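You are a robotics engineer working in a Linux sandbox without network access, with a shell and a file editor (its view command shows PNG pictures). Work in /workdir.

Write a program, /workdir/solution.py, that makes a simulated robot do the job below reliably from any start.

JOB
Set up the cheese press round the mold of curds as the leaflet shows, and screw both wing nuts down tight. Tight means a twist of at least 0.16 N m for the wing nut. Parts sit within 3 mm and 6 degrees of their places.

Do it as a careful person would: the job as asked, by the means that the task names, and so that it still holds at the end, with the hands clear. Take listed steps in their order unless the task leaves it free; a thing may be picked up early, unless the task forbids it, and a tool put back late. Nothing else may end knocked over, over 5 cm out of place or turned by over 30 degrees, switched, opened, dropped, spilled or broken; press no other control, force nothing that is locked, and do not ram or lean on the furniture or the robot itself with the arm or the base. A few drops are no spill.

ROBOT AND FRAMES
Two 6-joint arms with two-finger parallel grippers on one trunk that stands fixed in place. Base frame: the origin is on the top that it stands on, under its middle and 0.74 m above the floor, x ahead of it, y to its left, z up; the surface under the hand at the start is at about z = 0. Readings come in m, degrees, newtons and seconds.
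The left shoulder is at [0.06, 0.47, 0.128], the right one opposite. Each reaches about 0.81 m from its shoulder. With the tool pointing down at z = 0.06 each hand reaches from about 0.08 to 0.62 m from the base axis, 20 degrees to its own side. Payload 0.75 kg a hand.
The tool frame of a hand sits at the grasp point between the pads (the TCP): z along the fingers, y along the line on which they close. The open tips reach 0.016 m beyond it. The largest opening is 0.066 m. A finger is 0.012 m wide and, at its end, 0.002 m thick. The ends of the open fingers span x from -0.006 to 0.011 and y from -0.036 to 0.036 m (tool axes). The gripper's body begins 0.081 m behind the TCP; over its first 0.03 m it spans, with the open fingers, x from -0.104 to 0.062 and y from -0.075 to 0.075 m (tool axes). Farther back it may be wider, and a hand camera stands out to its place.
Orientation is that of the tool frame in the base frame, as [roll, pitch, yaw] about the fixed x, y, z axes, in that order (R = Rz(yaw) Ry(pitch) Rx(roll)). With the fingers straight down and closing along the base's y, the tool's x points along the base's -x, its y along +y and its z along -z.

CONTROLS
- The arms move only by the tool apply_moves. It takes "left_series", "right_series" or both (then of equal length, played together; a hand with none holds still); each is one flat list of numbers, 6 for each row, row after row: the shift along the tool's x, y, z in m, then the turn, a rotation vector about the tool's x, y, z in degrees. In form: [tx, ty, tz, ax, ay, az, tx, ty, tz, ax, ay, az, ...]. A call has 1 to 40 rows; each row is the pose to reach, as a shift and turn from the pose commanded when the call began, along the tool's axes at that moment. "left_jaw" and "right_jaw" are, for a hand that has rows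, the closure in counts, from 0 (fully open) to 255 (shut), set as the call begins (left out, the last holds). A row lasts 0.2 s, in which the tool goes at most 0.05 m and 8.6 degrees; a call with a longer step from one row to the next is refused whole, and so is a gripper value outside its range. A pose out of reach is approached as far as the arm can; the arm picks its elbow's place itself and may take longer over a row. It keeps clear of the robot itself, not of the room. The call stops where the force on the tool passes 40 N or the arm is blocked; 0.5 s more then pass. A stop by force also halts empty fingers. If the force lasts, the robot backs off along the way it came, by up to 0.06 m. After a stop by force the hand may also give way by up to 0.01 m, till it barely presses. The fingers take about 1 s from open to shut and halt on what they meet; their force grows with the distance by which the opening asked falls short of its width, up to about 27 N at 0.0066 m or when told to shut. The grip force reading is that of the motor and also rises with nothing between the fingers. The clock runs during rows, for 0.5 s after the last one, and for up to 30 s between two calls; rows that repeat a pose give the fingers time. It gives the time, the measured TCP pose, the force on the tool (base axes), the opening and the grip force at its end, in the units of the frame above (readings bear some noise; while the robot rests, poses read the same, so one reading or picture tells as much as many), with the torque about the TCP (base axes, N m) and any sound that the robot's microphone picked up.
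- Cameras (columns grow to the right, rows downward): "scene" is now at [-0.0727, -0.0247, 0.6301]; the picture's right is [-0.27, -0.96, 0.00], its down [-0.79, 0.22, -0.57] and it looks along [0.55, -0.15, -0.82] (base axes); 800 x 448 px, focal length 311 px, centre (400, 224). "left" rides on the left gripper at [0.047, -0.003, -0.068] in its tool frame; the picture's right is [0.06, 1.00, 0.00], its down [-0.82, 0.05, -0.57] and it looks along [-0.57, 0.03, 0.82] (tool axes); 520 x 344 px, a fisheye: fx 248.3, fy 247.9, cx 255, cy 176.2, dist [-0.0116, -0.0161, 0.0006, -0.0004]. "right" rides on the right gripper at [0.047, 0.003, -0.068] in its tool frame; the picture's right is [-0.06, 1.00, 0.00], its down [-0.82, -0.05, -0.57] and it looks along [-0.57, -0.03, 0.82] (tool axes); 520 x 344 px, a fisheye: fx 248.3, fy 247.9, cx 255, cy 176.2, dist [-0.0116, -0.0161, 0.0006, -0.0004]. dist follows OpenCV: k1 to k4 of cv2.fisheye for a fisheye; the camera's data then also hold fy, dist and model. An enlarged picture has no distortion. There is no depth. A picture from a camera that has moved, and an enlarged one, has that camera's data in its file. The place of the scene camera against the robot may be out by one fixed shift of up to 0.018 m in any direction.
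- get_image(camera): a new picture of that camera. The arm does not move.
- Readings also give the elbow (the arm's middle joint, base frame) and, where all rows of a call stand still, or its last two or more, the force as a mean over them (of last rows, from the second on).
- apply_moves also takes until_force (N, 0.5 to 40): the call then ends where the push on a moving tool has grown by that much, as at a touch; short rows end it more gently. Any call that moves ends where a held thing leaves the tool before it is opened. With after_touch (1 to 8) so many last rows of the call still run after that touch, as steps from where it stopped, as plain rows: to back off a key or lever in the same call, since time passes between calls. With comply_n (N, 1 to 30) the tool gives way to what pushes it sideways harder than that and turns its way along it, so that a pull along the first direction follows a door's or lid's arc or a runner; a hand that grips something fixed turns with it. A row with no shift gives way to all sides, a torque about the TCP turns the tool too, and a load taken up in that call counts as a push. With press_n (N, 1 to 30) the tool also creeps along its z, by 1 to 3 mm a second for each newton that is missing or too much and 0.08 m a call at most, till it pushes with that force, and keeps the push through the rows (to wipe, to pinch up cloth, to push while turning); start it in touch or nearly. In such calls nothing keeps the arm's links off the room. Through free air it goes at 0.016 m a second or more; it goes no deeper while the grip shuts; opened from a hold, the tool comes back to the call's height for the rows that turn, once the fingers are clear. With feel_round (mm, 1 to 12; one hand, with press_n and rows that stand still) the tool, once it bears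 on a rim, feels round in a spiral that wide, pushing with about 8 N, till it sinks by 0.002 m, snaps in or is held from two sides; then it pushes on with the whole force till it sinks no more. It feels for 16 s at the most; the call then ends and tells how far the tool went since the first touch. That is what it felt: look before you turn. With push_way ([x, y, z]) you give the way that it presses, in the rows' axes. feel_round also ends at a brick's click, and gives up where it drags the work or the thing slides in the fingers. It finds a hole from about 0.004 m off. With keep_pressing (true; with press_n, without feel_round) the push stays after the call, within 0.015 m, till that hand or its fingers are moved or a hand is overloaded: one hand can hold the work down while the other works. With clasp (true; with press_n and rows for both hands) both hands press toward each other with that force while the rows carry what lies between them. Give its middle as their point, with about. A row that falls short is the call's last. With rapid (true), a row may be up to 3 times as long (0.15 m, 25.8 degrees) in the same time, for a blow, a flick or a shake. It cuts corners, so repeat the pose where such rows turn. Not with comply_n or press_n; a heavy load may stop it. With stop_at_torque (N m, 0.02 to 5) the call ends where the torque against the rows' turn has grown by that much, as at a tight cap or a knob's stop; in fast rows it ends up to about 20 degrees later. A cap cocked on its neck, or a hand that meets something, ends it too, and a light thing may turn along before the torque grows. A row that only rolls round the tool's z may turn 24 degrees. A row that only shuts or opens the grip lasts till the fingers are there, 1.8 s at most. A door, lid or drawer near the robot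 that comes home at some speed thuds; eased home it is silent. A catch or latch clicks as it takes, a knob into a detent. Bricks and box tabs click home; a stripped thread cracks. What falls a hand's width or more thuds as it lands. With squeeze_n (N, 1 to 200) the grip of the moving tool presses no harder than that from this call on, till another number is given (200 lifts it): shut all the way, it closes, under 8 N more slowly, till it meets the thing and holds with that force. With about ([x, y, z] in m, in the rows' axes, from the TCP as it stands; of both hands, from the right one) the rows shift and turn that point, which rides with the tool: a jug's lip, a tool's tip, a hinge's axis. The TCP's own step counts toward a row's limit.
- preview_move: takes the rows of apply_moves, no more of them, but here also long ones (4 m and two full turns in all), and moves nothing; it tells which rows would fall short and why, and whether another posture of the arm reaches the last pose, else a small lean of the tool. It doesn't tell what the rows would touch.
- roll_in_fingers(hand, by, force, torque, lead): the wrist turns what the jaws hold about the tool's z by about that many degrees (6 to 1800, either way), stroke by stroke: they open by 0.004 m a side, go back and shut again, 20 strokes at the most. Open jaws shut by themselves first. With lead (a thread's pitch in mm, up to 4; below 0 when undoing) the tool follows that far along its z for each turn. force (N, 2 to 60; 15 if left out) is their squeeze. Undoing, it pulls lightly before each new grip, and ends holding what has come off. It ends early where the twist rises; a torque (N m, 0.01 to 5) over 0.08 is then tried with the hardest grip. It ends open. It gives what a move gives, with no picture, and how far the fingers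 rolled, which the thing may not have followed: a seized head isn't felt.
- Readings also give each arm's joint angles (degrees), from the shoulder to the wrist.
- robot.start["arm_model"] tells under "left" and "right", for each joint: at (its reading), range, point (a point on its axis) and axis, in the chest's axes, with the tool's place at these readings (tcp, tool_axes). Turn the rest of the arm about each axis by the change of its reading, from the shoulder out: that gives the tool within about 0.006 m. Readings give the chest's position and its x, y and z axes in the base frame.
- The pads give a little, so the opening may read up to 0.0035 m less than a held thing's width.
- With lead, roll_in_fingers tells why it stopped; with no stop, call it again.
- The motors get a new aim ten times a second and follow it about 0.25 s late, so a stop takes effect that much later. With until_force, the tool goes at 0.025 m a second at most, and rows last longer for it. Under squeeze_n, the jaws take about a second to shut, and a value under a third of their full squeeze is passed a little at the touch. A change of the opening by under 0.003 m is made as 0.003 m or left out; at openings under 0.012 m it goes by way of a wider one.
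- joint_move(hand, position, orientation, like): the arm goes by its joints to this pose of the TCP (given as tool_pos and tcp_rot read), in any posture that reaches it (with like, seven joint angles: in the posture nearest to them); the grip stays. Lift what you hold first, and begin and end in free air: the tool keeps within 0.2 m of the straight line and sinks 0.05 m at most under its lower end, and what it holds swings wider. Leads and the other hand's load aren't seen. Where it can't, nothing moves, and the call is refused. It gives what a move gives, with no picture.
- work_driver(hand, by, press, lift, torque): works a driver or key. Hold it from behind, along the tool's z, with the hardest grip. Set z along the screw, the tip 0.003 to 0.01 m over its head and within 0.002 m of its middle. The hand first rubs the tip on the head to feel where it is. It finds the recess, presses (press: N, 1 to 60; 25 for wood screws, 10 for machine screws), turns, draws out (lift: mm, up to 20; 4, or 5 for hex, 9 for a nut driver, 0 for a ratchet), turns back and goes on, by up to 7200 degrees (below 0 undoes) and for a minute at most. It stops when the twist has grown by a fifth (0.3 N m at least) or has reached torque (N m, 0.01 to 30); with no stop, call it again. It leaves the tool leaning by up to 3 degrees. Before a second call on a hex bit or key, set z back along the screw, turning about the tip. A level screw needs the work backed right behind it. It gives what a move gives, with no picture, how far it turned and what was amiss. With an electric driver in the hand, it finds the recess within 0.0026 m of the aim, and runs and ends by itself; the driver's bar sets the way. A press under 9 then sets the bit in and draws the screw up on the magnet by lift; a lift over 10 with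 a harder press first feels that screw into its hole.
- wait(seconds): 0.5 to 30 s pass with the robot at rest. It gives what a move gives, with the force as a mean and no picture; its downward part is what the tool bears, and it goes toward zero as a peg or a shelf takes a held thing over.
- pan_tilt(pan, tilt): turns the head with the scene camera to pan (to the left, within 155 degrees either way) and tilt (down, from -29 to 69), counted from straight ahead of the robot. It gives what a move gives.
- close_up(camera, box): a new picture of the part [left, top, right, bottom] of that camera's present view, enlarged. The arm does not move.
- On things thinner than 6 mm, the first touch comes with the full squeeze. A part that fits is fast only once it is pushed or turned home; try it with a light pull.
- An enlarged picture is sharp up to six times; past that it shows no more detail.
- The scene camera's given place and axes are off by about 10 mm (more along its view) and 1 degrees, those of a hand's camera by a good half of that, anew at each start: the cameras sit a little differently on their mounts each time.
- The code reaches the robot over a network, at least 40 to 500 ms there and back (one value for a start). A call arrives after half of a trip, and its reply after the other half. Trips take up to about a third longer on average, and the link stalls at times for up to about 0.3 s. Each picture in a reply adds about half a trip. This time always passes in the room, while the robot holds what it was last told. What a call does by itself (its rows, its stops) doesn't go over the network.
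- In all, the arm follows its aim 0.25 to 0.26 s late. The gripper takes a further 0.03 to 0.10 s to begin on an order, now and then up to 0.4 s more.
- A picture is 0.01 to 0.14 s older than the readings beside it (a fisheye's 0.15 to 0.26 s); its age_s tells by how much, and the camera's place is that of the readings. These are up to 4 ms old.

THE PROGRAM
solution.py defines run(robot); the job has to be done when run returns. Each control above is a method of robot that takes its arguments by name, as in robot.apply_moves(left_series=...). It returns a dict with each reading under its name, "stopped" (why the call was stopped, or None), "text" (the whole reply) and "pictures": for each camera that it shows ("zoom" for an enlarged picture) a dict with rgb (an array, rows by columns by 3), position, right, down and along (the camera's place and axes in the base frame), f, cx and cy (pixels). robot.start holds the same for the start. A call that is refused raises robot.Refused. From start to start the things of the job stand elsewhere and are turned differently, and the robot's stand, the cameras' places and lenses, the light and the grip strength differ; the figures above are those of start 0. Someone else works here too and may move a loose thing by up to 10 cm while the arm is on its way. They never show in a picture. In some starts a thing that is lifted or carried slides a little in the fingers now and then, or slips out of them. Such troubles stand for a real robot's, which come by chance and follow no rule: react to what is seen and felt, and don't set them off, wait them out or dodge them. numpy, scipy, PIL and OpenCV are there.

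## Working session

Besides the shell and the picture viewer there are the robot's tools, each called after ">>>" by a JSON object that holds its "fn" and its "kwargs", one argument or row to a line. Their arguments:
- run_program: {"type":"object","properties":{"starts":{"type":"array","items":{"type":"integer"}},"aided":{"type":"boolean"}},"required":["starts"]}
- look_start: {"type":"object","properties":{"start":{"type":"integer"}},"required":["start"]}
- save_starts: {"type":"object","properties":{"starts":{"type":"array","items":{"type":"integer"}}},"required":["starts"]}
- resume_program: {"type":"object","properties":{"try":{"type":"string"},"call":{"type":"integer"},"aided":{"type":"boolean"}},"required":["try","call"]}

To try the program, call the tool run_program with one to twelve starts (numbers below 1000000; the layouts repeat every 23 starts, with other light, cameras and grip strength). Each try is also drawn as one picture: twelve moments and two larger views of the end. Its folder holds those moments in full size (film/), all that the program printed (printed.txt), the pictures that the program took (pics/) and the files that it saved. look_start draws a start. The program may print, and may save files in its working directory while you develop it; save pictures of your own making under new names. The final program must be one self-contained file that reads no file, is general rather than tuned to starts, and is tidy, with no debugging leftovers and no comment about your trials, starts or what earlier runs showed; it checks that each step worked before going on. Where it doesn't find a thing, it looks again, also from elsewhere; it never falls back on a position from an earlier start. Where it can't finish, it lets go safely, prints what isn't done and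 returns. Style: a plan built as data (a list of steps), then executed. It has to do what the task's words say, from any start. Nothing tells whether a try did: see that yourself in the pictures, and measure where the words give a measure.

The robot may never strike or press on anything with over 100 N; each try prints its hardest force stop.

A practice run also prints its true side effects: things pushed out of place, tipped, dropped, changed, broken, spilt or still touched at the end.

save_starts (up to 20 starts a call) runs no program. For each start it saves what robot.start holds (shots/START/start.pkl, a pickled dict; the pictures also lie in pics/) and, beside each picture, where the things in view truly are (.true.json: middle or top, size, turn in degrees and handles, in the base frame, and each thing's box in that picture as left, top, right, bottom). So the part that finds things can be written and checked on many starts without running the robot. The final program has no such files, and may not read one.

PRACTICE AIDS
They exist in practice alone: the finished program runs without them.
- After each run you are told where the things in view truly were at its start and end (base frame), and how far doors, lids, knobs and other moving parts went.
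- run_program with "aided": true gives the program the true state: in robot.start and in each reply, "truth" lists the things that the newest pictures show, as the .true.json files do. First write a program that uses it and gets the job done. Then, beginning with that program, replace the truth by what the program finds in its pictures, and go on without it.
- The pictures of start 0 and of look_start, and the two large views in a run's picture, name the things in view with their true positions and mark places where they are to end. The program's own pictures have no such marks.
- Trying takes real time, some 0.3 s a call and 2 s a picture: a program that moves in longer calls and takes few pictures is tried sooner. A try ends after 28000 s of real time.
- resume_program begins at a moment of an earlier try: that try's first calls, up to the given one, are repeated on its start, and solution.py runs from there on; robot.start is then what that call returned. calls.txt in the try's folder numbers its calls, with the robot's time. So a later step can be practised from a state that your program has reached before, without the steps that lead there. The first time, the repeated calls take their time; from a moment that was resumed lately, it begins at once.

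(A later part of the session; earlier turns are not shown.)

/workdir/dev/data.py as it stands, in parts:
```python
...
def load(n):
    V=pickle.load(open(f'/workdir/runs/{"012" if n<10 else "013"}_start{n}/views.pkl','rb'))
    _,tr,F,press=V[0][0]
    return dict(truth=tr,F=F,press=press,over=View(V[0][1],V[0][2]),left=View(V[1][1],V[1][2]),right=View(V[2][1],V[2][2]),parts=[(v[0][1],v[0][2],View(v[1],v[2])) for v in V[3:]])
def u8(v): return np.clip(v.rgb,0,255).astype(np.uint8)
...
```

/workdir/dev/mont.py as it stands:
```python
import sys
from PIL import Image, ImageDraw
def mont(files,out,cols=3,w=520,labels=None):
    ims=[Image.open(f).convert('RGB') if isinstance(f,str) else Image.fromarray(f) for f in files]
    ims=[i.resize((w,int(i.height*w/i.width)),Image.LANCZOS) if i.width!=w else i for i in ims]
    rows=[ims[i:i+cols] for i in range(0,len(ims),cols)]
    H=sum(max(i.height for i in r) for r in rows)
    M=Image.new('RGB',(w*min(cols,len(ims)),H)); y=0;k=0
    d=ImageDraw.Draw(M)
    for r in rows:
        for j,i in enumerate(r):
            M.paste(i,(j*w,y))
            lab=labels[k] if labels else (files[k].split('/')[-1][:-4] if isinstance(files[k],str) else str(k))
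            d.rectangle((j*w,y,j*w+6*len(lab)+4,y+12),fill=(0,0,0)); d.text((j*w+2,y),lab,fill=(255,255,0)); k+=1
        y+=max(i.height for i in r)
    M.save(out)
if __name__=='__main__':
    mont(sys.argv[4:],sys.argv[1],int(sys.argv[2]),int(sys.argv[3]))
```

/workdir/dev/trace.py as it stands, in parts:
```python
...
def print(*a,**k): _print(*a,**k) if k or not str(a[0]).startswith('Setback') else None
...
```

```bash
cd /workdir; cat src/i_handle.py
```

```text
# ---------------------------------------------------------------- choosing grips

STEEPEST = 65 * DEG
FINGER_TIPS = np.array([[0, 0, TIP]])

# A place has: the poses in which a part may rest there, the rise above them from which it comes down, the
# height of the mouth of its guide, how much higher or lower it may come to rest, and whether it screws on.
Place = collections.namedtuple('Place', 'poses rise mouth give threaded', defaults=(0.025, 0.0, 0.0, False))
Move = collections.namedtuple('Move', 'cost arm grip body goal place')


def approaches(tools, rise, shares):
    """Tool poses on the two ways to some: along the fingers when the hand is empty, from a rise above when it is not."""
    shares = np.array(shares)
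    return np.concatenate([tools[None], tools @ shift(z=-shares * STANDOFF)[:, None], shift(z=shares * rise)[:, None] @ tools])


def strain(arm, tools, rise):
    """The cost of tool poses: it grows with the lean and near the arm's limits. An empty hand keeps some to spare."""
    spare = 0.0 if arm.load else 5 * DEG
    leeway = arm.leeway(arm.solve(approaches(tools, rise, [1]))).min(0)
    lean = np.arccos(np.clip(-tools[..., 2, 2], -1, 1))
    cost = (lean / (40 * DEG)) ** 2 + np.maximum(1 - leeway / (20 * DEG), 0) ** 2
    return np.where((leeway > 1.5 * DEG + spare) & (lean < STEEPEST - spare), cost, np.inf)


def toppling(poses):
    """The cost of letting a part go while it is tilted."""
    return 4 * poses[:, 2, 2] ** 2 * (1 - poses[:, 2, 2] ** 2)


def alike(tools, other, angle=10 * DEG):
    """Which tool poses come to the same place from nearly the same side as another."""
    return ((np.linalg.norm(tools[:, :3, 3] - other[:3, 3], axis=1) < 0.012)
            & ((tools[:, :3, :3] * other[:3, :3]).sum((1, 2)) > 1 + 2 * np.cos(angle)))


def crowding(bench, arm, grip, body, tools, rise):
    """The cost of having the open hand near other things than a body, at tool poses and on the ways to them."""
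    under = floors(bench.boards)
    obstacles = [thing for thing in bench.obstacles(body) if thing not in under]
    balls = hand_balls(grip.opening)
    balls[:, 3] += 7 * MM * (balls[:, 3] > 0) - 2 * MM * bool(arm.load)
    q = arm.solve(approaches(tools, rise, [0.15, 0.45, 1]))
    below, beside = clearance(arm, q[0], balls, under) + grip.sink, clearance(arm, q, balls, obstacles).min(0)
    foot = foot_room(arm, q[0], balls)
    cost = np.exp(-below / (1.5 * MM)) + 4 * np.exp(-beside / (4 * MM)) + 0.5 * np.exp(-foot / (10 * MM))
    return np.where((below > 0.8 * MM) & (beside > 1.5 * MM) & (foot > -20 * MM), cost, np.inf)


def add_crowding(bench, arm, grip, body, poses, rise, strains):
    """The whole cost of a grip on a part in those of some poses that may be the best; the others cost endlessly much."""
    costs, order = np.full(len(poses), np.inf), np.argsort(strains)[:np.isfinite(strains).sum()]
    for batch in (order[first:first + 30] for first in range(0, len(order), 30)):
        if strains[batch[0]] + 0.2 > costs.min():
            break
        costs[batch] = strains[batch] + crowding(bench, arm, grip, body, poses[batch] @ grip.T, rise)
    return costs


def best_move(bench, grips, body, place):
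    """The arm and the grip that best take a part to one of the poses of a place, or None."""
    if not len(place.poses):
        return None
    ends = [(body.T @ np.array(kind_of(body).symmetries), STANDOFF), (np.array(place.poses), place.rise)]
    options, best = [], Move(np.inf, *[None] * 5)
    for grip, arm in itertools.product(grips, bench.arms):
        if all((poses[:, 2] @ grip.T[:, 2]).min() < -np.cos(STEEPEST) for poses, _ in ends):
            a, b = (strain(arm, poses @ grip.T, rise) for poses, rise in ends)
            a = a + 1.5 * sum(alike(ends[0][0] @ grip.T, failed) for failed in bench.failed_grips)
            b = b + toppling(ends[1][0])
            options.append((grip.cost + a.min() + b.min(), arm, grip, a, b))
    for least, arm, grip, a, b in sorted(options, key=lambda option: option[0]):
        if least + 0.4 >= best.cost:
            break
        a = add_crowding(bench, arm, grip, body, *ends[0], a)
        if grip.cost + a.min() + b.min() + 0.2 >= best.cost:
            continue
        b = add_crowding(bench, arm, grip, body, shift(z=grip.hover) @ ends[1][0], place.rise, b)
        starts, stops = (np.nan_to_num(arm.solve(poses @ grip.T)) for poses, _ in ends)
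        total = (grip.cost + a[:, None] + b + 0.1 * np.linalg.norm(starts[:, None] - stops, axis=-1)
                 + 0.03 * np.linalg.norm(starts - arm.q, axis=-1)[:, None])
        i, j = np.unravel_index(total.argmin(), total.shape)
        if total[i, j] < best.cost and admitted(arm, ends[0][0][i] @ grip.T, grip.opening):
            best = Move(total[i, j], arm, grip, body.at(ends[0][0][i]), ends[1][0][j], place)
    return best if best.arm else None


# ---------------------------------------------------------------- taking and putting

def holds(arm, grip):
    """Whether the shut fingers stand as far apart as a grip has them; their pads give a little."""
    return abs(arm.gap - grip.width + 1.5 * MM) < 4.5 * MM


def check_load(bench, arm):
    """Measures how the load sits in the fingers, where it may have slid down."""
    if not holds(arm, arm.move.grip):
        raise Setback('the part has slipped')
    tool, others, body = arm.T, bench.things(), arm.carried()[0]
    views = [arm.look(surroundings(body, 0.015))]
    if body.half.max() > 0.1:
        views.append(bench.look(surroundings(body, 0.015), [fingers(arm.gap).at(tool), HAND.at(tool)]))
    support, seen = 0.35, None
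    for slid in shift(z=-millimetres(0, 7, 14, 21, 28)):
        merit, found = best_fit(body.at(slid @ body.T), views, np.array(kind_of(body).play), others, slid @ tool)
        if merit > support:
            support, seen = merit + 0.04, found
        if support > 0.72:
            break
    if not seen:
        raise Setback('the part is not seen in the fingers')
    arm.load = seen.at(inverse(tool) @ seen.T)


def check_unmoved(bench, arm, body, guess):
    """Makes sure that a part still lies where it was measured."""
    view, others = arm.look(surroundings(body, 0.01)), bench.things(guess)
    seen = fitted(body, [view], [2, 2, 1, 3, 3, 3], (3, 2, 1), others)
    if edge_support(seen, [view], others) < 0.35 or np.linalg.norm(seen.centre - body.centre) > 3 * MM:
        raise Setback('the part has been moved')


def steady(arm):
    """A test that tool poses keep the mold, if that is the load, within a small tilt of how it is now."""
    up = arm.T[2, :3]
    return (lambda tools: tools[..., 2, :3] @ up > np.cos(14 * DEG)) if arm.load.solids is MOLD.solids else None


def lift(bench, arm):
    """Raises the load till it is free of whatever guides it."""
    load, around = arm.carried()[0], np.concatenate([thing.skin(0.01) for thing in bench.things()])
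    free = (rise for rise in np.arange(STANDOFF, 0.16, 0.01) if load.distance(around - rise * UP).min() > 7 * MM)
    rise_by(arm, next(free, STANDOFF), 6 * MM)


def take(bench, move, guess):
    """Grips a part that has been measured and lifts it."""
    arm, grip, body = move.arm, move.grip, move.body
    tool = body.T @ grip.T
    bench.park(but=arm)
    bench.failed_grips.append(tool)
    arm.set_gap(grip.opening)
    bench.travel(arm, arm.solve(tool @ shift(z=-STANDOFF)))
    for back, tolerance in ((STANDOFF, 2 * MM), (0, 1.2 * MM)):
        align(arm, tool @ shift(z=-back), FINGER_TIPS, tolerance)
        check_unmoved(bench, arm, body, guess)
    if grip.sink:
        slide(arm, shift(z=-grip.sink / 2) @ tool, free=False)
    arm.set_gap(0)
    if not holds(arm, grip):
        slide(arm, shift(z=2 * MM) @ arm.T, free=False)
        arm.set_gap(grip.opening)
        slide(arm, arm.T @ shift(z=-STANDOFF))
        raise Setback('the fingers missed the part')
    bench.forget(guess)
    arm.load, arm.move = body.at(inverse(arm.T) @ body.T), move
    lift(bench, arm)
    check_load(bench, arm)
    if np.linalg.norm(arm.load.centre - carry(inverse(grip.T), body.middle)) > 9 * MM:
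        raise Setback('the part has slid in the fingers')
    bench.failed_grips.pop()


def press_on(arm, start, way, goal):
    """Moves up or down (way is 1 or -1) over a tool pose till the tool is at the height goal or is held back.

    The load is steered back to its line where the joints' friction leads it aside.
    """
    target, aside = shift(z=arm.T[2, 3] - start[2, 3]) @ start, np.zeros(2)
    while way * (goal - arm.T[2, 3]) > 0.5 * MM:
        lag, push = way * (target[2, 3] - arm.T[2, 3]), -way * arm.force[2]
        if lag > 9 * MM or (lag > 4 * MM and push > 8) or (lag > 1.5 * MM and push > 17):
            return False
        target = shift(z=way * np.clip(way * (goal - arm.T[2, 3]), 1.5 * MM, (2 if push > 8 else 3) * MM)) @ target
        stopped = arm.send(arm.solve(np.array([shift(*aside) @ target] * 2)), free=False)
        if stopped:
            raise Setback(f'the {arm.side} arm was stopped: {stopped}')
        aside = np.clip(aside + 0.4 * ((start - arm.T) @ arm.load.T)[:2, 3], -1.5 * MM, 1.5 * MM)
    return True


def lower(arm, start, level):
    """Lowers the load till it rests on something or is at a level. Returns how far above that it is."""
    press_on(arm, start, -1, arm.T[2, 3] - arm.carried()[0].T[2, 3] + level)
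    return arm.carried()[0].T[2, 3] - level


def held_fast(arm):
    """Tries the load with a light pull."""
    return not press_on(arm, arm.T, 1, arm.T[2, 3] + 7 * MM) or arm.force[2] < -14


def start_thread(arm):
    """Turns the nut in the fingers onto its rod. Returns whether the thread has taken it."""
    before = arm.q
    arm.roll(np.pi, 12 * DEG, stop_at_torque=0.15)
    if held_fast(arm):
        return True
    rise_by(arm, 7 * MM)
    arm.roll(before[5] - arm.q[5])
    return False


def let_go(bench, arm):
    """Opens the fingers, notes where the part was left and draws the hand back."""
    arm.send(arm.q[None], free=False)
    bench.loose[name_of(arm.load)].insert(0, arm.carried()[0])
    arm.set_gap(arm.gap + arm.move.grip.opening - arm.move.grip.width + 1.5 * MM)
    arm.load = None
    slide(arm, arm.T @ shift(z=-STANDOFF))


def goal_for(bench, arm):
    """The pose of its place that suits the load best as it now sits in the fingers; a change costs extra."""
    move, poses = arm.move, np.array(arm.move.place.poses)
    grip = move.grip._replace(T=inverse(arm.load.T))
    costs = strain(arm, poses @ grip.T, move.place.rise) + toppling(poses)
    costs += np.minimum(5 * np.abs(poses - move.goal).max((1, 2)), 1)
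    costs = add_crowding(bench, arm, grip, None, shift(z=grip.hover) @ poses, move.place.rise, costs)
    if not np.isfinite(costs.min()):
        raise Setback('the part sits too crookedly in the fingers')
    return poses[costs.argmin()]


def insert(bench, arm):
    """Carries the load over its goal and lowers it there."""
    place, hover, goal = arm.move.place, arm.move.grip.hover, None

    def tool(height):
        return shift(z=height) @ goal @ inverse(arm.load.T)

    for attempt in range(7):
        if goal is None:
            goal = goal_for(bench, arm)
            arm.move = arm.move._replace(goal=goal)
            bench.travel(arm, arm.solve(tool(place.rise)), 0.012, steady(arm))
        align(arm, tool(place.rise), arm.load.leads, 2.5 * MM)
        check_load(bench, arm)
        if not np.allclose(goal_for(bench, arm), goal):
            goal = None
            continue
        start = shift(*bench.chance.normal(0, 0.25 * MM * attempt, 2)) @ tool(place.mouth + hover + 4 * MM)
        align(arm, start, arm.load.leads, 0.8 * MM)
        left = lower(arm, start, goal[2, 3] + hover - place.give) - 2 * place.give
        if left < max(place.mouth / 2, 4 * MM) and (not place.threaded or start_thread(arm)):
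            return
    raise Setback('the part does not go into its place')


def put_back(bench, arm):
    """Sets the load down where it was taken from, unless it has fallen or a thread holds it."""
    move, body = arm.move, arm.carried()[0]
    origin = move.body.T @ move.grip.T
    arm.set_gap(0)
    if not arm.grips:
        bench.loose[name_of(body)].insert(0, body.at(move.goal))
        arm.load = None
        return
    if not (move.place.threaded and np.linalg.norm((body.T - move.goal)[:3, 3]) < 0.01 and held_fast(arm)):
        if not alike(shift(z=origin[2, 3] - arm.T[2, 3])[None] @ arm.T, origin, 3 * DEG)[0]:
            lift(bench, arm)
            above = arm.solve(np.array([raised(arm, origin, share * STANDOFF) for share in (1.75, 1)]))
            bench.travel(arm, above[int(arm.leeway(above[0]) < 3 * DEG)], 0.012, steady(arm))
        press_on(arm, arm.T, -1, origin[2, 3] - MM)
    let_go(bench, arm)
```

```bash
cd /workdir; cat src/k_plan.py
```

```text
# ---------------------------------------------------------------- mounting a part

SPOTS = [(0.14, 0.0)] + [(x, y * side) for side in (-1, 1) for x, y in (
    (0.14, 0.04), (0.14, 0.08), (0.15, 0.13), (0.27, 0.27), (0.38, 0.3), (0.3, 0.37), (0.37, 0.41))]


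def seat(bench, step):
    """The place where a step's part is to rest. The stack is kept to the press's axis as far as its play allows."""
    base = bench.mounted[step.base] if step.base else BOARD.at(bench.press)
    threaded = step.kind == 'nut'
    level = ROD_TOP if threaded else base.T[2, 3] + step.rest
    middle = (base.T + 2 * bench.press) / 3 if step.rod is None else bench.press @ shift(y=step.rod * ROD_SIDE)
    mouth = base.T[2, 3] + step.mouth if step.rod is None else ROD_TOP
    highest = max(base.skin(0.02)[:, 2].max(), mouth)
    poses = shift(*middle[:2, 3], level) @ turn('z', heading(bench.press) + np.pi / 2) @ np.array(
        TWO_WAYS if step.kind == 'bar' else ROUND)
    if threaded:
        wrist = bench.arms[step.rod < 0].solve(poses @ KINDS['nut'].grips[0].T)[:, 5]
        poses = poses[np.abs(wrist + 90 * DEG) < 45 * DEG]
    return Place(poses, highest - level + 0.015, mouth - level, step.give, threaded)


def seated(body, place, step):
    """Whether an upright body rests in the place of a step, which may have rocked up or down by its sway."""
    misses = np.array([body.at(T).leads for T in place.poses]) - body.leads
    return (tilt(body.T) < 4.5 * DEG + step.sway / ROD_SIDE
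            and np.abs(misses[0, :, 2].mean()) < place.give + step.sway + 2.5 * MM
            and np.linalg.norm(misses[..., :2], axis=-1).max(-1).min() < (1.5 if step.rod is None else 2.2) * MM)


def serves(arm, T):
    """Whether an arm reaches a pose from straight above."""
    return np.isfinite(strain(arm, T @ np.array(turns([180], 90)), STANDOFF).min())


def rests(bench, body, attitudes, spots):
    """Poses in which a part may be laid down at those of some spots that are level and free."""
    others = [STAND, *(thing for thing in bench.things(body) if thing.solids is not BOARD.solids)]
    size, poses = np.linalg.norm(body.half), []
    laid = [T @ shift(*-body.middle) for T in attitudes]
    laid = [shift(z=-body.at(T).skin(2 * MM)[:, 2].min()) @ T for T in laid]
    for spot in np.array(spots):
        levels = {bench.level(spot + (size + 8 * MM) * T[:2, 0]) for T in turns([0], 45)}
        middle = np.array([*spot, max(levels)])
        if len(levels) == 1 and min(other.distance(middle[None], 0.2)[0] for other in others) > size + 0.01:
            poses += [shift(*middle) @ T for T in laid]
    return np.array(poses).reshape(-1, 4, 4)


def toward_arm(bench, poses):
    """Those of some lying poses whose top points to the shoulder of an arm that reaches them."""
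    chosen = np.zeros(len(poses), bool)
    for arm in bench.arms:
        ways = (arm.shoulder - poses)[:, :2, 3]
        chosen |= ((unit(ways) * poses[:, :2, 2]).sum(1) > np.cos(25 * DEG)) & (np.linalg.norm(ways, axis=1) < 0.5)
    return poses[chosen]


def next_move(bench, body, place):
    """The move that brings a part to its place, or else stands it up near that, lays it better or shifts it."""
    kind, grips = kind_of(body), kind_of(body).turning or kind_of(body).grips
    arms = [arm for arm in bench.arms if serves(arm, shift(z=0.01) @ place.poses[0])] or bench.arms
    handy = [spot for spot in SPOTS if any(serves(arm, shift(*spot)) for arm in arms)]
    move = best_move(bench, kind.grips, body, place)
    move = move or best_move(bench, grips, body, Place(rests(bench, body, turns(kind.settling, 15), handy)))
    if kind.turning and (not move or (move.place is not place and move.cost > 6)):
        grips = grips + dearer(makeshifts(body), 5)
        lying = toward_arm(bench, rests(bench, body, turns([90, -90], 15), SPOTS))
        move = best_move(bench, grips, body, Place(lying)) or move
    move = move or best_move(bench, grips, body, Place(rests(bench, body, ROUND @ pose(body.T[:3, :3]), SPOTS)))
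    if not move:
        raise Setback('no grip is free')
    return move


def mount(bench, step):
    """Puts a part in its place, and makes sure that it rests there."""
    for _ in range(8):
        body = bench.locate(step.kind, seat(bench, step).poses[0])
        place = seat(bench, step)
        if seated(body, place, step):
            bench.mounted[step.name] = squared(body, body.T[2, 3] if place.give else place.poses[0, 2, 3])
            bench.forget(body)
            return
        move = next_move(bench, body, place)
        take(bench, move, body)
        insert(bench, move.arm)
        let_go(bench, move.arm)
    raise Setback('the part does not stay in its place')


# ---------------------------------------------------------------- screwing the nuts down

PITCH = 1.25 * MM
HUB = KINDS['nut'].grips[0]._replace(opening=56 * MM)
LAST_ROLL = 170 * DEG
# The twist (N m) that the wrist has to read: the 0.16 asked, with ample room for the friction of its joint.
TIGHT = 0.4


def over_hub(arm, nut):
    """The tool pose on a nut's hub, across its wings, from which the wrist has half a turn to go."""
    tools = nut.T @ np.array(TWO_WAYS) @ HUB.T
    return tools[np.abs(arm.solve(tools)[:, 5] + 80 * DEG).argmin()]


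def find_nut(bench, arm, name):
    """Measures where a nut on its rod stands under the open hand, and how it is turned."""
    nut, others = bench.mounted[name], bench.things(bench.mounted[name])
    views, spread = [arm.look(surroundings(nut, 0.015))], np.array([1.5, 1.5, 0.5, 0.2, 0.2, 10])
    starts = [fitted(nut.at(nut.T @ T), views, spread, (3, 2, 1), others, nut.T) for T in turns([0], 12, yaw_range=180)]
    start = max(starts, key=lambda body: edge_support(body, views, others))
    support, seen = best_fit(start, views, spread, others, start.T)
    if support < 0.4:
        raise Setback(f'the {name} is not seen on its rod')
    bench.mounted[name] = squared(seen, nut.T[2, 3])
    return over_hub(arm, bench.mounted[name])


def reach_nut(bench, arm, name):
    """Brings the open hand down round a nut on its rod."""
    bench.park(but=arm)
    arm.set_gap(HUB.opening)
    bench.travel(arm, arm.solve(shift(z=STANDOFF) @ over_hub(arm, bench.mounted[name])))
    tool = find_nut(bench, arm, name)
    arm.roll(arm.solve(tool)[5] - arm.q[5])
    align(arm, shift(z=STANDOFF) @ tool, FINGER_TIPS, 2 * MM)
    slide(arm, tool)


def half_turn(bench, arm, name, step):
    """Takes a nut by its hub and gives it half a turn, in steps. Returns the twist at which it halted, if it did."""
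    back = arm.solve(over_hub(arm, bench.mounted[name]))[5] - arm.q[5]
    if abs(back) > 10 * DEG:
        arm.roll(back)
    align(arm, find_nut(bench, arm, name), FINGER_TIPS, 1.0 * MM)
    arm.set_gap(0)
    if abs(arm.gap - HUB.width + 1.5 * MM) > 3 * MM:
        raise Setback(f'the fingers missed the {name}')
    nut, before, twist = bench.mounted[name], arm.q[5], 0.0
    if arm.roll(min(np.pi, LAST_ROLL - before), step, stop_at_torque=0.18):
        last = min(arm.q[5] + 45 * DEG, LAST_ROLL)
        while twist < TIGHT and arm.q[5] < last and not arm.roll(2.5 * DEG):
            twist = arm.twist
    turned = arm.q[5] - before
    bench.mounted[name] = nut.at(nut.T @ shift(z=-PITCH * turned / (2 * np.pi)) @ turn('z', -turned))
    arm.send(arm.q[None], free=False)
    arm.set_gap(HUB.opening)
    return twist


def screw(bench, step):
    """Turns a nut down till it is a gap above its collar or, with no gap, till it is tight on it."""
    arm, collar = bench.arms[step.rod < 0], bench.mounted[step.collar]

    def gap():
        return bench.mounted[step.nut].T[2, 3] - collar.T[2, 3] - 2 * collar.middle[2]

    reach_nut(bench, arm, step.nut)
    for _ in range(30):
        twist = half_turn(bench, arm, step.nut, 22 * DEG if gap() > 1.5 * MM else 8 * DEG)
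        if twist > TIGHT or gap() < (step.gap or -3 * MM):
            break
    slide(arm, shift(z=STANDOFF) @ arm.T)
    if not step.gap:
        nut = bench.inspect(bench.mounted[step.nut])
        if nut:
            bench.mounted[step.nut] = squared(nut, nut.T[2, 3])
        if not nut or twist < TIGHT or abs(gap()) > 3.5 * MM:
            raise Setback(f'the {step.nut} is not tight on its collar')
        print(f'The {step.nut} bore a twist of {twist:.2f} N m.')


# ---------------------------------------------------------------- the job

Mount = collections.namedtuple('Mount', 'name kind base rest mouth rod give sway', defaults=(None, None, 0.0, 0.0))
Screw = collections.namedtuple('Screw', 'name nut collar rod gap')
Look = collections.namedtuple('Look', 'name method')
ACTIONS = {Look: lambda bench, step: step.method(bench), Mount: mount, Screw: screw}
PLAN = [
    Look('calibrating the arms', Bench.calibrate),
    Look('finding the parts', Bench.survey),
    Mount('drip pan', 'pan', None, SLAB[2], SLAB[2] + 14 * MM),
    Mount('mold', 'mold', 'drip pan', 4 * MM, 10 * MM),
    Mount('follower', 'follower', 'mold', 52 * MM, 85 * MM, give=10 * MM),
    Mount('pusher', 'pusher', 'follower', 10 * MM, 32 * MM),
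    Mount('cross bar', 'bar', 'pusher', 50 * MM, rod=0),
    Mount('right collar', 'collar', 'cross bar', 20 * MM, rod=-1, sway=8 * MM),
    Mount('left collar', 'collar', 'cross bar', 20 * MM, rod=1, sway=8 * MM),
    Mount('right wing nut', 'nut', 'right collar', None, rod=-1, give=5 * MM),
    Mount('left wing nut', 'nut', 'left collar', None, rod=1, give=5 * MM),
    Screw('running the left wing nut down', 'left wing nut', 'left collar', 1, 1.2 * MM),
    Screw('tightening the right wing nut', 'right wing nut', 'right collar', -1, None),
    Screw('tightening the left wing nut', 'left wing nut', 'left collar', 1, None),
]
TRIES = 12


def clear_hands(bench):
    """Sets down what the hands hold and raises them well above everything."""
    for arm in bench.arms:
        if arm.load:
            put_back(bench, arm)
        elif arm.grips:
            arm.set_gap(arm.gap + 14 * MM)
        with contextlib.suppress(Setback):
            rise_by(arm, 0.26 - arm.T[2, 3])


def recover(bench):
    """Frees the hands after a setback and looks at everything anew."""
    clear_hands(bench)
    if bench.boards:
        bench.survey()


def finish(bench):
    clear_hands(bench)
    bench.park()


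def persist(bench, name, action):
    """Tries an action again and again till it works. Returns whether it did."""
    for attempt in range(TRIES):
        try:
            if attempt:
                recover(bench)
            action()
            return True
        except (Setback, ValueError, bench.robot.Refused) as setback:
            print(f'Setback with {name}: {setback}')
    return False


def run(robot):
    bench, steps = Bench(robot), list(PLAN)
    while steps and persist(bench, steps[0].name, lambda: ACTIONS[type(steps[0])](bench, steps[0])):
        steps.pop(0)
    persist(bench, 'clearing the hands', lambda: finish(bench))
    print('Not done: ' + ', '.join(step.name for step in steps) if steps else 'The press is set up and tight.')
```

```bash
cd /workdir; cat dev/data.py dev/ed.py dev/trace.py dev/aid.py dev/build.py; cat dev/t59.py
```

```text
from lib import *
def load(n):
    V=pickle.load(open(f'/workdir/runs/{"012" if n<10 else "013"}_start{n}/views.pkl','rb'))
    _,tr,F,press=V[0][0]
    return dict(truth=tr,F=F,press=press,over=View(V[0][1],V[0][2]),left=View(V[1][1],V[1][2]),right=View(V[2][1],V[2][2]),parts=[(v[0][1],v[0][2],View(v[1],v[2])) for v in V[3:]])
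def u8(v): return np.clip(v.rgb,0,255).astype(np.uint8)
B={'pan':PAN,'mold':MOLD,'follower':FOLLOWER,'pusher':PUSHER,'bar':BAR,'collar':COLLAR,'nut':NUT}
def tkind(t): return [k for k in B if k in t['name']][0]
def true_body(t,F,sg=1):
    b=B[tkind(t)]
    R=turn('z',t['yaw']*DEG)@turn('x',sg*t['tilt']*DEG)
    return b.at(F@pose(position=t['centre'])@R@pose(position=-b.middle))
def unpk(p):
    k,T,half=p
    if k in KINDS: return KINDS[k].shape.at(T)
    if k!='fingers': return globals()[k].at(T)
    return fingers(max(2*(half[1]-.03),0)).at(T)
def unview(v):
    p,T,sc,*w=v; p=dict(p); p['rgb']=cv2.imdecode(p['jpg'],1); return View(p,T,w[0] if w else None,[unpk(s) for s in sc])
def records(run): return pickle.load(open(f'/workdir/runs/{run}/views.pkl','rb'))
def truth_near(r,name,centre):
    c=[t for t in r['truth'] or [] if name in t['name']]
    return min(c,key=lambda t:np.linalg.norm(carry(r['F'],t['centre'])-centre)) if c else None
def sub(f,a,b):
    f='/workdir/'+(f if '/' in f else [g for g in __import__('glob').glob('src/*.py',root_dir='/workdir') if g[4:].startswith(f)][0])
    s=open(f).read(); assert s.count(a)==1,(f,s.count(a),a); open(f,'w').write(s.replace(a,b))
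def between(f,a,b,new):
    f='/workdir/'+(f if '/' in f else [g for g in __import__('glob').glob('src/*.py',root_dir='/workdir') if g[4:].startswith(f)][0])
    s=open(f).read(); i=s.index(a); j=s.index(b,i+1) if b else len(s); open(f,'w').write(s[:i]+new+s[j:])

# ---- dev tracing
import os
_T=dict(n=0,views=[],b=None,F=None)
def _calls(): return len(_T['b'].robot.log)-1 if _T['b'] else 0
_tf=open('trace.txt','w')
def _say(*a): print(f'[{_calls()}]',*a,file=_tf,flush=True)
_print=print
def print(*a,**k): _print(*a,**k) if k or not str(a[0]).startswith('Setback') else None
def _kind(body): return next((k for k,v in KINDS.items() if v.shape.solids is body.solids),'?')
def _truth(body):
    for n,k,r in _T['b'].robot.log[::-1][:3]:
        if r.get('truth'):
            c=[carry(_T.setdefault('F0',frame_of(_T['b'])),t['centre'])-body.centre for t in r['truth'] if _kind(body) in t['name']]
            if c: return 'err '+str(-min(c,key=np.linalg.norm)/MM)
    return ''
def _pic(tag,view,bodies,others=()):
    im=view.raw.copy()
    for b,col in [(b,(0,255,0)) for b in bodies]:
        P,_=b.outline(view.eye,7/view.scale(b.centre),[o for o in (*others,*view.screens) if o.solids is not b.solids])
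        for u in view.project(P):
            if abs(u).max()<5000: cv2.circle(im,tuple(np.round(u*16).astype(int).tolist()),14,col,-1,cv2.LINE_AA,4)
    _T['n']+=1; cv2.imwrite(f"v{_T['n']:03d}_{_calls()}_{tag}.jpg",im[...,::-1])
def _pk(b): return (_kind(b) if _kind(b)!='?' else next((k for k in('PRESS','BOARD','PEGS','HAND') if globals()[k].solids is b.solids),'fingers'),b.T,b.half)
def _keep(tag,views,body,others,**k):
    _T['views'].append(dict(tag=tag,call=_calls(),body=_pk(body),others=[_pk(o) for o in others],truth=_T['b'].robot.log[-1][2].get('truth'),F=frame_of(_T['b']),
        views=[(dict(jpg=cv2.imencode('.jpg',v.raw,[1,97])[1],f=v.f,cx=v.centre[0]+.5,cy=v.centre[1]+.5),v.T,[_pk(o) for o in v.screens],v.white) for v in views],**k))
def _wrap(holder,name):
    def deco(f):
        old=holder[name] if isinstance(holder,dict) else getattr(holder,name)
        new=lambda *a,**k:f(old,*a,**k)
        holder.__setitem__(name,new) if isinstance(holder,dict) else setattr(holder,name,new)
    return deco
G=globals()
@_wrap(Bench,'__init__')
def _(old,s,r):
    _T['b']=s; old(s,r)
    if 'STATE' in G:
        restored(r,s)
        while PLAN[0].name!=FROM: PLAN.pop(0)
    if 'LAST' in G:
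        while PLAN[-1].name!=LAST: PLAN.pop()
@_wrap(Arm,'look')
def _(old,s,p): _T['arm']=s; _T['view']=old(s,p); return _T['view']
@_wrap(Setback,'__init__')
def _(old,s,*a): old(s,*a); _say('SETBACK',*a,[f.name for f in traceback.extract_stack()[-9:-2] if f.name not in('_','<lambda>')])
@_wrap(Bench,'find_loose')
def _(old,s,names,views):
    t=_time.process_time(); r=old(s,names,views); _say('found',len(views),'views',round(_time.process_time()-t),'s',{k:[(b.centre/MM).round().astype(int).tolist() for b in v] for k,v in s.loose.items() if v and k in names})
    if _T.setdefault('sv',0) or len(views)>2:
        for v in views: _pic('survey',v,sum(s.loose.values(),[]))
    _T['sv']+=1
@_wrap(Bench,'follow_press')
def _(old,s):
    p=s.press; _T.setdefault('F0',frame_of(s)); old(s)
    if p is not s.press: _say('PRESS MOVED',difference(s.press,p)/UNITS)
@_wrap(G,'adjust_arm')
def _(old,arm,press,sights):
    r=old(arm,press,sights)
    if len(sights)>=9: _say('calib',arm.side,len(sights),f'{r:.2f}',arm.offsets/DEG)
    return r
@_wrap(G,'recognised')
def _(old,kind,views,guess,others):
    s,b=old(kind,views,guess,others); _say(' seen',_kind(b),f'{s:.2f}',b.centre/MM,f'tilt {tilt(b.T)/DEG:.1f} roll {np.arcsin(b.T[2,0])/DEG:.0f}',_truth(b))
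    for v in views: _pic('seen_'+_kind(b),v,[b],others)
    _keep('seen',views,guess,others,result=b.T); return s,b
@_wrap(G,'best_fit')
def _(old,body,views,spread,others,P):
    s,b=old(body,views,spread,others,P)
    if spread[0]==3.5: return s,b
    if _T['arm'].load or s<0.6: _say('  held',_kind(b),f'{s:.2f}',(difference(inverse(P)@b.T@inverse(body.T)@P,np.eye(4))/UNITS).round(1),f'gap {_T["arm"].gap/MM:.1f}',_truth(b))
    for view in views: _pic('held_'+_kind(b),view,[b],others)
    _keep('held',views,body,others,result=b.T,tool=P,held=True); return s,b
@_wrap(G,'check_unmoved')
def _(old,bench,arm,body,guess):
    try: old(bench,arm,body,guess)
    except Setback: _pic('moved_'+_kind(body),_T['view'],[body],bench.things(guess)); _say('  ',_truth(body)); raise
    finally: _keep('unmoved',[_T['view']],body,bench.things(guess),tool=arm.T)
@_wrap(G,'best_move')
def _(old,bench,grips,body,place):
    t=_time.process_time(); m=old(bench,grips,body,place); t=round(_time.process_time()-t,1)
    if not m: _say(' no move',t); return m
    ln=lambda T:round(np.arccos(np.clip(-T[2,2],-1,1))/DEG)
    _say(' move',m.arm.side,f'cost {m.cost:.2f} width {m.grip.width/MM:.0f} open {m.grip.opening/MM:.0f} gripcost {m.grip.cost:.2f} lean',ln(m.body.T@m.grip.T),ln(m.goal@m.grip.T),'to',m.goal[:3,3]/MM,round(tilt(m.goal)/DEG),t,'s','G:'+('scoop' if m.grip.sink else 'tips' if m.grip.width>.02 else 'wing' if abs(carry(m.grip.T,[0,0,TIP])[0])>.009 else 'hub') if _kind(body)=='nut' else ''); return m
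@_wrap(G,'lower')
def _(old,arm,start,level,*a):
    p=(arm.T@arm.load.T)[:3,3]; h=old(arm,start,level,*a); _say('  lowered',(p/MM).round(1),'->',((arm.T@arm.load.T)[:3,3]/MM).round(1),f'left {h/MM:.1f}',arm.readings[arm.side+'_ft_force'],_truth(arm.carried()[0])); return h
@_wrap(G,'start_thread')
def _(old,arm):
    z=arm.T[2,3]; r=old(arm); _say('  thread',r,f'dz {(arm.T[2,3]-z)/MM:.1f}',arm.force,f'gap {arm.gap/MM:.1f}',_truth(arm.carried()[0])); return r
@_wrap(G,'half_turn')
def _(old,bench,arm,name,*a):
    c=_calls(); r=old(bench,arm,name,*a); L=[x[2] for x in bench.robot.log[c:] if 'stop_at_torque' in x[1]][-1]
    if L['stopped'] or np.linalg.norm(L[arm.side+'_ft_force'])>12: _say('  turn',arm.side,f'twist {r:.2f} z {bench.mounted[name].T[2,3]/MM:.1f} calls {_calls()-c}',L[arm.side+'_ft_force'],_truth(bench.mounted[name]),(L['stopped'] or '')[:60])
    return r
@_wrap(G,'align')
def _(old,arm,T,points,tol,*a):
    c=_calls(); r=old(arm,T,points,tol,*a)
    if _calls()-c>5: _say('  align',_calls()-c,'calls',(difference(arm.T,T)/UNITS).round(1))
    return r
def checkpoint(bench,name):
    _say('STEP',name,'t',max(a.readings['clock'] for a in bench.arms))
    def arm(a):
        d={k:v for k,v in a.__dict__.items() if k not in('robot','readings','given','friction','load','lens','move')}
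        d['lens']={**a.lens,'rgb':a.lens['rgb'].shape}
        return d,copy.deepcopy(a.friction.__dict__),(a.given.shoulder,a.given.links),a.load and _pk(a.load)
    o=bench.overview
    if not o: return
    rest={k:v for k,v in bench.__dict__.items() if k not in('mistaken','robot','arms','overview','boards','loose','mounted')}
    _T.setdefault('states',{})[name]=pickle.dumps(dict(calls=_calls()+_T.get('before',0),rest=rest,over=(o.T,o.f,o.centre,o.size,o.white),boards=[_pk(b) for b in bench.boards],
        loose={k:[b.T for b in v] for k,v in bench.loose.items()},mounted={k:_pk(b) for k,b in bench.mounted.items()},arms=[arm(a) for a in bench.arms]))
def _unpk(p): return (KINDS[p[0]].shape if p[0] in KINDS else G[p[0]]).at(p[1])
def restored(robot,b):
    import base64
    S=pickle.loads(base64.b64decode(STATE));  b.mistaken=[]; b.__dict__.update(S['rest']); r=robot.wait(seconds=0.5); _T['before']=S['calls']
    o=b.overview=View.__new__(View); o.T,o.f,o.centre,o.size,o.white=S['over']; o.screens=()
    b.boards=[_unpk(p) for p in S['boards']]; b.loose={k:[KINDS[k].shape.at(T) for T in v] for k,v in S['loose'].items()}; b.mounted={k:_unpk(p) for k,p in S['mounted'].items()}; b.arms=[]
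    for d,f,g,l in S['arms']:
        a=Arm.__new__(Arm); a.__dict__.update(d); a.robot,a.readings,a.given,a.friction,a.load=robot,r,Linkage(*g),Friction(),l and _unpk(l)
        a.move=None; a.friction.__dict__.update(f); a.lens['rgb']=np.zeros(a.lens['rgb']); b.arms.append(a)
    return b
@_wrap(G,'persist')
def _(old,bench,name,action):
    checkpoint(bench,name); return old(bench,name,action)
@_wrap(Rec,'save')
def _(old,s):
    old(s); pickle.dump(_T['views'],open('views.pkl','wb')); pickle.dump(_T.get('states'),open('states.pkl','wb')); print('cpu',round(_time.process_time()))
U6=np.array([MM]*3+[DEG]*3)
def truth_of(b,r=None):
    r=r or b.robot.get_image(camera='scene')
    return r['truth']
def frame_of(b):
    cy=round(b.press[1,3]/0.05)*0.05
    return b.press@shift(-0.305,-cy)
def keep(views,name='views.pkl'):
    pickle.dump([(tag,dict(rgb=v.raw,f=v.f,cx=v.centre[0]+.5,cy=v.centre[1]+.5),v.T,hand) for tag,v,hand in views],open(name,'wb'))
_vi=View.__init__
def _init(s,p,T,*a): _vi(s,p,T,*a); s.raw=np.asarray(p['rgb'],np.uint8)
View.__init__=_init
import sys,glob
def source(): return ''.join(open(f).read() for f in sorted(glob.glob('/workdir/src/*.py')))
if __name__=='__main__':
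    s=source()
    if len(sys.argv)>1:
        s=s.replace('def run(robot)','def main(robot)')+open('/workdir/dev/rec.py').read()
        for f in sys.argv[1:]:
            if ':' in f:
                import pickle,base64
                run,name=f.split(':'); st=pickle.load(open(f'/workdir/runs/{run}/states.pkl','rb'))[name]; print('resume at call',pickle.loads(st)['calls'])
                s+=f'\nSTATE={base64.b64encode(st)!r}\nFROM={name!r}\n'
            elif f!='rec': s+='\n'+open(f).read()
    open('/workdir/solution.py','w').write(s); compile(s,'solution.py','exec'); print(len(s.splitlines()),'lines')
from data import *
r=[r for r in records('035_start29') if r['tag']=='seen' and r['call']==2896][0]
views=[unview(v) for v in r['views']]; guess=unpk(r['body']); others=[unpk(o) for o in r['others']]; kind=KINDS['nut']
print(guess.centre/MM,heading(guess.T)/DEG,heading(r['result'])/DEG,[(o[0],(o[1][:3,3]/MM).round()) for o in r['others']])
def judged(body):
    body = fitted(body, views, [4, 4, 4, 12, 12, 12], (3, 2, 1.5, 1, 1), others)
    skin = body.skin(5 * MM)
    sunk = -min(other.distance(skin).min() for other in (TABLE, *others) if other.solids in (TABLE.solids, BOARD.solids, PRESS.solids))
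    afloat = min(other.distance(skin).min() for other in (TABLE, *others))
    print(f'{edge_support(body, views, others):.2f} sunk {sunk/MM:.1f} afloat {afloat/MM:.1f}',body.centre/MM,f'tilt {tilt(body.T)/DEG:.0f} yaw {heading(body.T)/DEG:.0f}')
judged(guess)
for y in range(0,180,20): judged(guess.at(guess.T@turn('z',y*DEG)))
finds = zip(*(search(kind.shape, kind.usual + kind.odd, view, guess.centre, .025, kind.tint)[::2] for view in views))
for find in sorted(finds, key=lambda find: -sum(merit for merit, _ in find))[:12]:
    print([round(float(m),2) for m,_ in find],round(tilt(find[0][1].T)/DEG),round(heading(find[0][1].T)/DEG))
```

```bash
cd /workdir/dev; cat lib.py; cat > t60.py <<'E'
from data import *
ims=[]
for n in range(0,20,2):
    d=load(n); ims.append(cv2.resize(u8(d['over']),(600,336))[...,::-1])
    print(n,[(t['name'],t['centre'],t.get('size'),t['yaw']) for t in d['truth'] if 'leaf' in t['name']])
cv2.imwrite('/tmp/ov.png',np.vstack([np.hstack(ims[i:i+3]) for i in (0,3,6)]))
E
python3 t60.py
```

```text
import sys,pickle,json,glob,time
sys.path.insert(0,'/workdir/dev')
import build
exec(compile(build.source(),'/workdir/dev/_src.py','exec'))
open('/workdir/dev/_src.py','w').write(build.source())
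from PIL import Image
from mont import mont
np.set_printoptions(precision=2,suppress=True,linewidth=170)
U6=np.array([MM]*3+[DEG]*3)
class Fake:
    """kinematic stand-in"""
    class Refused(Exception): pass
    def __init__(s,n):
        s.start=pickle.load(open(f'/workdir/shots/{n}/start.pkl','rb')); s.r=dict(s.start); s.calls=0
    def preview_move(s,**k): s.previews=getattr(s,'previews',0)+1; return dict(text='')
    def apply_moves(s,**k):
        s.calls+=1
        for h in('left','right'):
            if h+'_series' in k:
                r=np.array(k[h+'_series'][-6:]); R=Rotation.from_euler('xyz',s.r[h+'_tcp_rot'],degrees=True)
                s.r[h+'_tool_pos']=s.r[h+'_tool_pos']+R.apply(r[:3]); s.r[h+'_tcp_rot']=(R*Rotation.from_rotvec(r[3:],degrees=True)).as_euler('xyz',degrees=True)
        return dict(s.r)
def pic(f):
    p=json.load(open(f[:-4]+'.json')); p['rgb']=np.array(Image.open(f).convert('RGB')); return p
def draw(view,bodies,others=(),k=1,col=(0,255,0),sp=3):
    im=cv2.resize(np.clip(view.rgb,0,255).astype(np.uint8),None,fx=k,fy=k,interpolation=cv2.INTER_CUBIC)
    for b in bodies:
        P,_=b.outline(view.eye,sp/view.scale(b.centre),[o for o in others if o is not b])
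        for u in (view.project(P)+0.5)*k-0.5:
            if abs(u).max()<5000: cv2.circle(im,tuple(np.round(u*16).astype(int).tolist()),10,col,-1,cv2.LINE_AA,4)
    return im
0 []
2 []
4 []
6 []
8 []
10 []
12 []
14 []
16 []
18 []
```

View /tmp/ov.png

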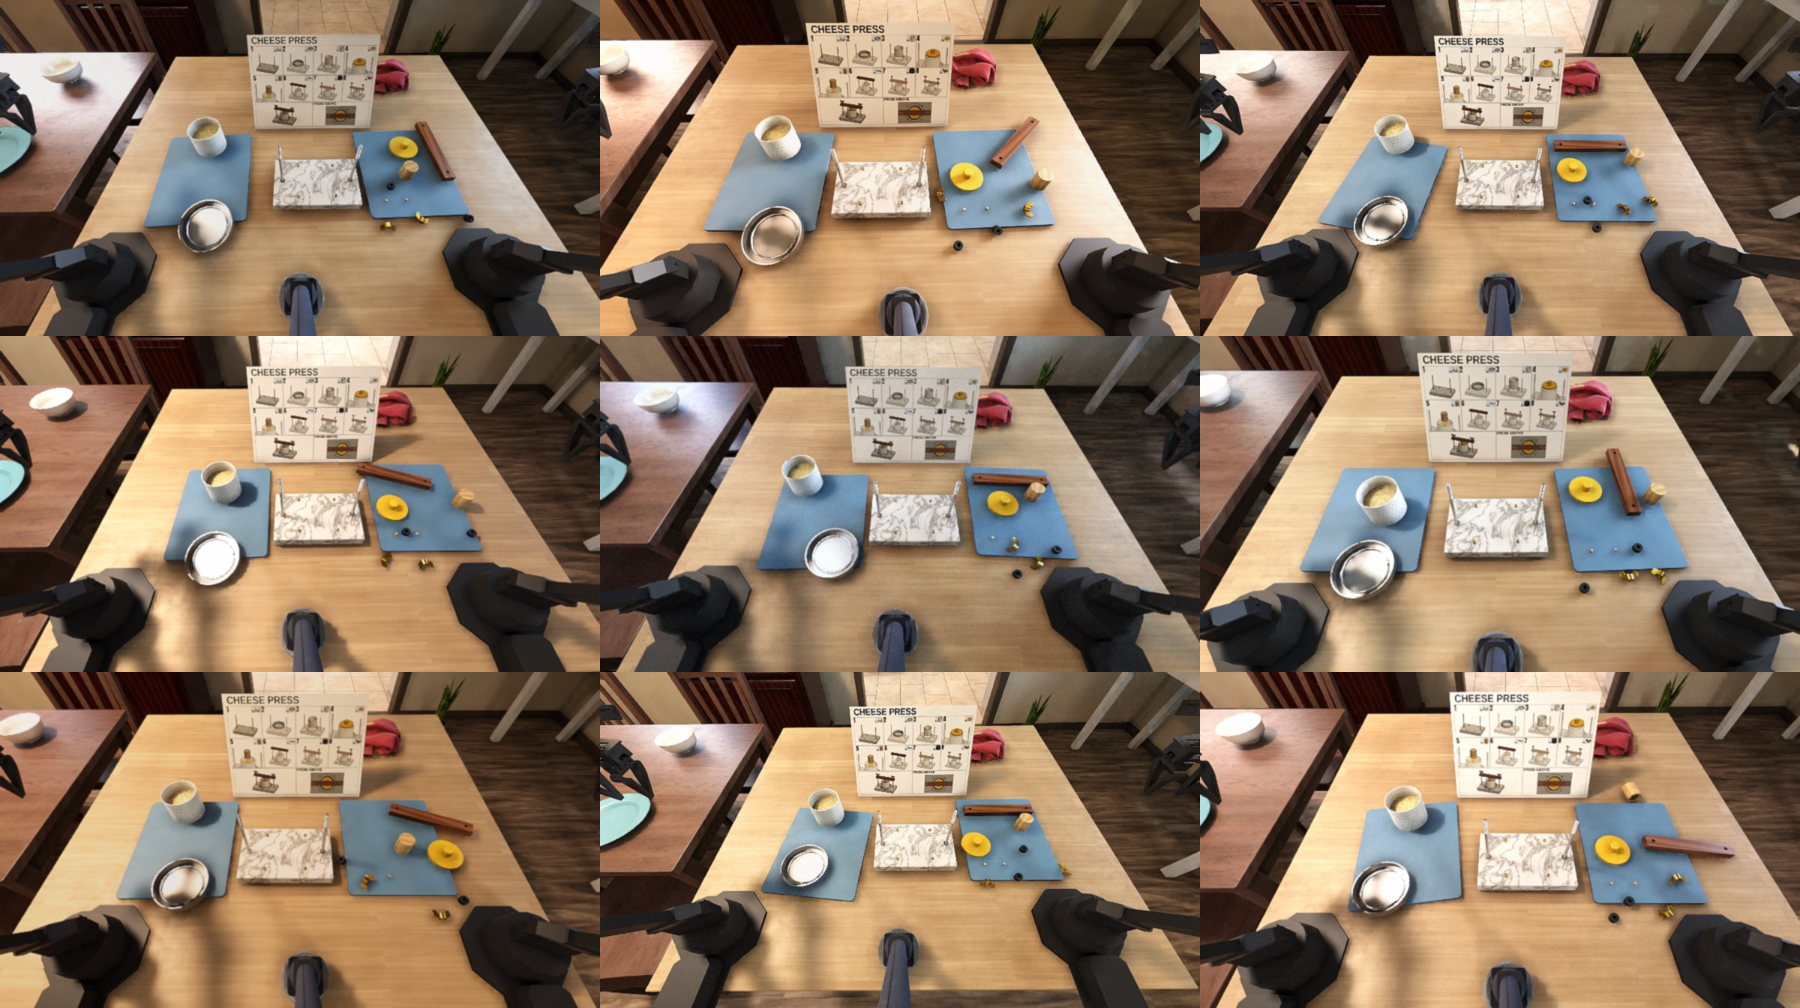

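```bash
cd /workdir/dev; cat > t60.py <<'E'
from data import *
d=load(0); print([t['name'] for t in d['truth']])
for f in glob.glob('/workdir/shots/0/pics/*scene*.true.json'): print([(t['name'],t.get('centre'),t.get('size')) for t in json.load(open(f))])
E
python3 t60.py; ls /workdir/shots /workdir/shots/0/pics
```

```text
['drip pan', 'cheese mold', 'follower disc', 'pusher block', 'cross bar', 'thrust collar', 'thrust collar', 'wing nut', 'wing nut', 'blue peg board', 'blue cutting board']
/workdir/shots:
0
1
10
11
12
13
14
15
16
17
18
19
2
3
4
5
6
7
8
9

/workdir/shots/0/pics:
000_left.json
000_left.png
000_left.true.json
000_right.json
000_right.png
000_right.true.json
000_scene.json
000_scene.png
000_scene.true.jsonTraceback (most recent call last):
  File "/workdir/dev/t60.py", line 3, in <module>
    for f in glob.glob('/workdir/shots/0/pics/*scene*.true.json'): print([(t['name'],t.get('centre'),t.get('size')) for t in json.load(open(f))])
                                                                           ~^^^^^^^^
TypeError: string indices must be integers, not 'str'
```

```bash
cd /workdir/dev; cat > t60.py <<'E'
from data import *
for n in range(20):
    j=json.load(open(f'/workdir/shots/{n}/pics/000_scene.true.json'))
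    if n==0: print(j.keys())
    L=[t for v in j.values() if isinstance(v,list) for t in v if isinstance(t,dict) and 'name' in t]
    if n==0: print([t['name'] for t in L])
    print(n,[{k:v for k,v in t.items() if k!='box'} for t in L if 'leaf' in t['name'] or 'instr' in t['name'] or 'sheet' in t['name']])
E
python3 t60.py; grep -l -i leaflet *.py | head
```

```text
dict_keys(['time_s', 'things'])
['drip pan', 'cheese mold', 'follower disc', 'pusher block', 'cross bar', 'thrust collar', 'thrust collar', 'wing nut', 'wing nut', 'blue cutting board', 'blue peg board']
0 []
1 []
2 [{'name': 'cheese press leaflet', 'centre': [0.645, 0.05, 0.133], 'size': [0.42, 0.193, 0.265], 'yaw': -90.0, 'tilt': 0, 'foot_top_z': [0.0, 0.265]}]
3 [{'name': 'cheese press leaflet', 'centre': [0.645, 0.05, 0.133], 'size': [0.42, 0.193, 0.265], 'yaw': -90.0, 'tilt': 0, 'foot_top_z': [0.0, 0.265]}]
4 [{'name': 'cheese press leaflet', 'centre': [0.645, 0.0, 0.133], 'size': [0.42, 0.193, 0.265], 'yaw': -90.0, 'tilt': 0, 'foot_top_z': [0.0, 0.265]}]
5 []
6 []
7 [{'name': 'cheese press leaflet', 'centre': [0.644, 0.055, 0.133], 'size': [0.42, 0.193, 0.265], 'yaw': -90.0, 'tilt': 0, 'foot_top_z': [0.0, 0.265]}]
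8 []
9 []
10 [{'name': 'cheese press leaflet', 'centre': [0.645, 0.0, 0.133], 'size': [0.42, 0.193, 0.265], 'yaw': -90.0, 'tilt': 0, 'foot_top_z': [0.0, 0.265]}]
11 []
12 []
13 []
14 []
15 []
16 []
17 [{'name': 'cheese press leaflet', 'centre': [0.638, 0.083, 0.133], 'size': [0.42, 0.193, 0.265], 'yaw': -91.0, 'tilt': 0, 'foot_top_z': [0.0, 0.265]}]
18 []
19 []
_src.py
t3.py
t33.py
t33b.py
t40.py
t58.py
```

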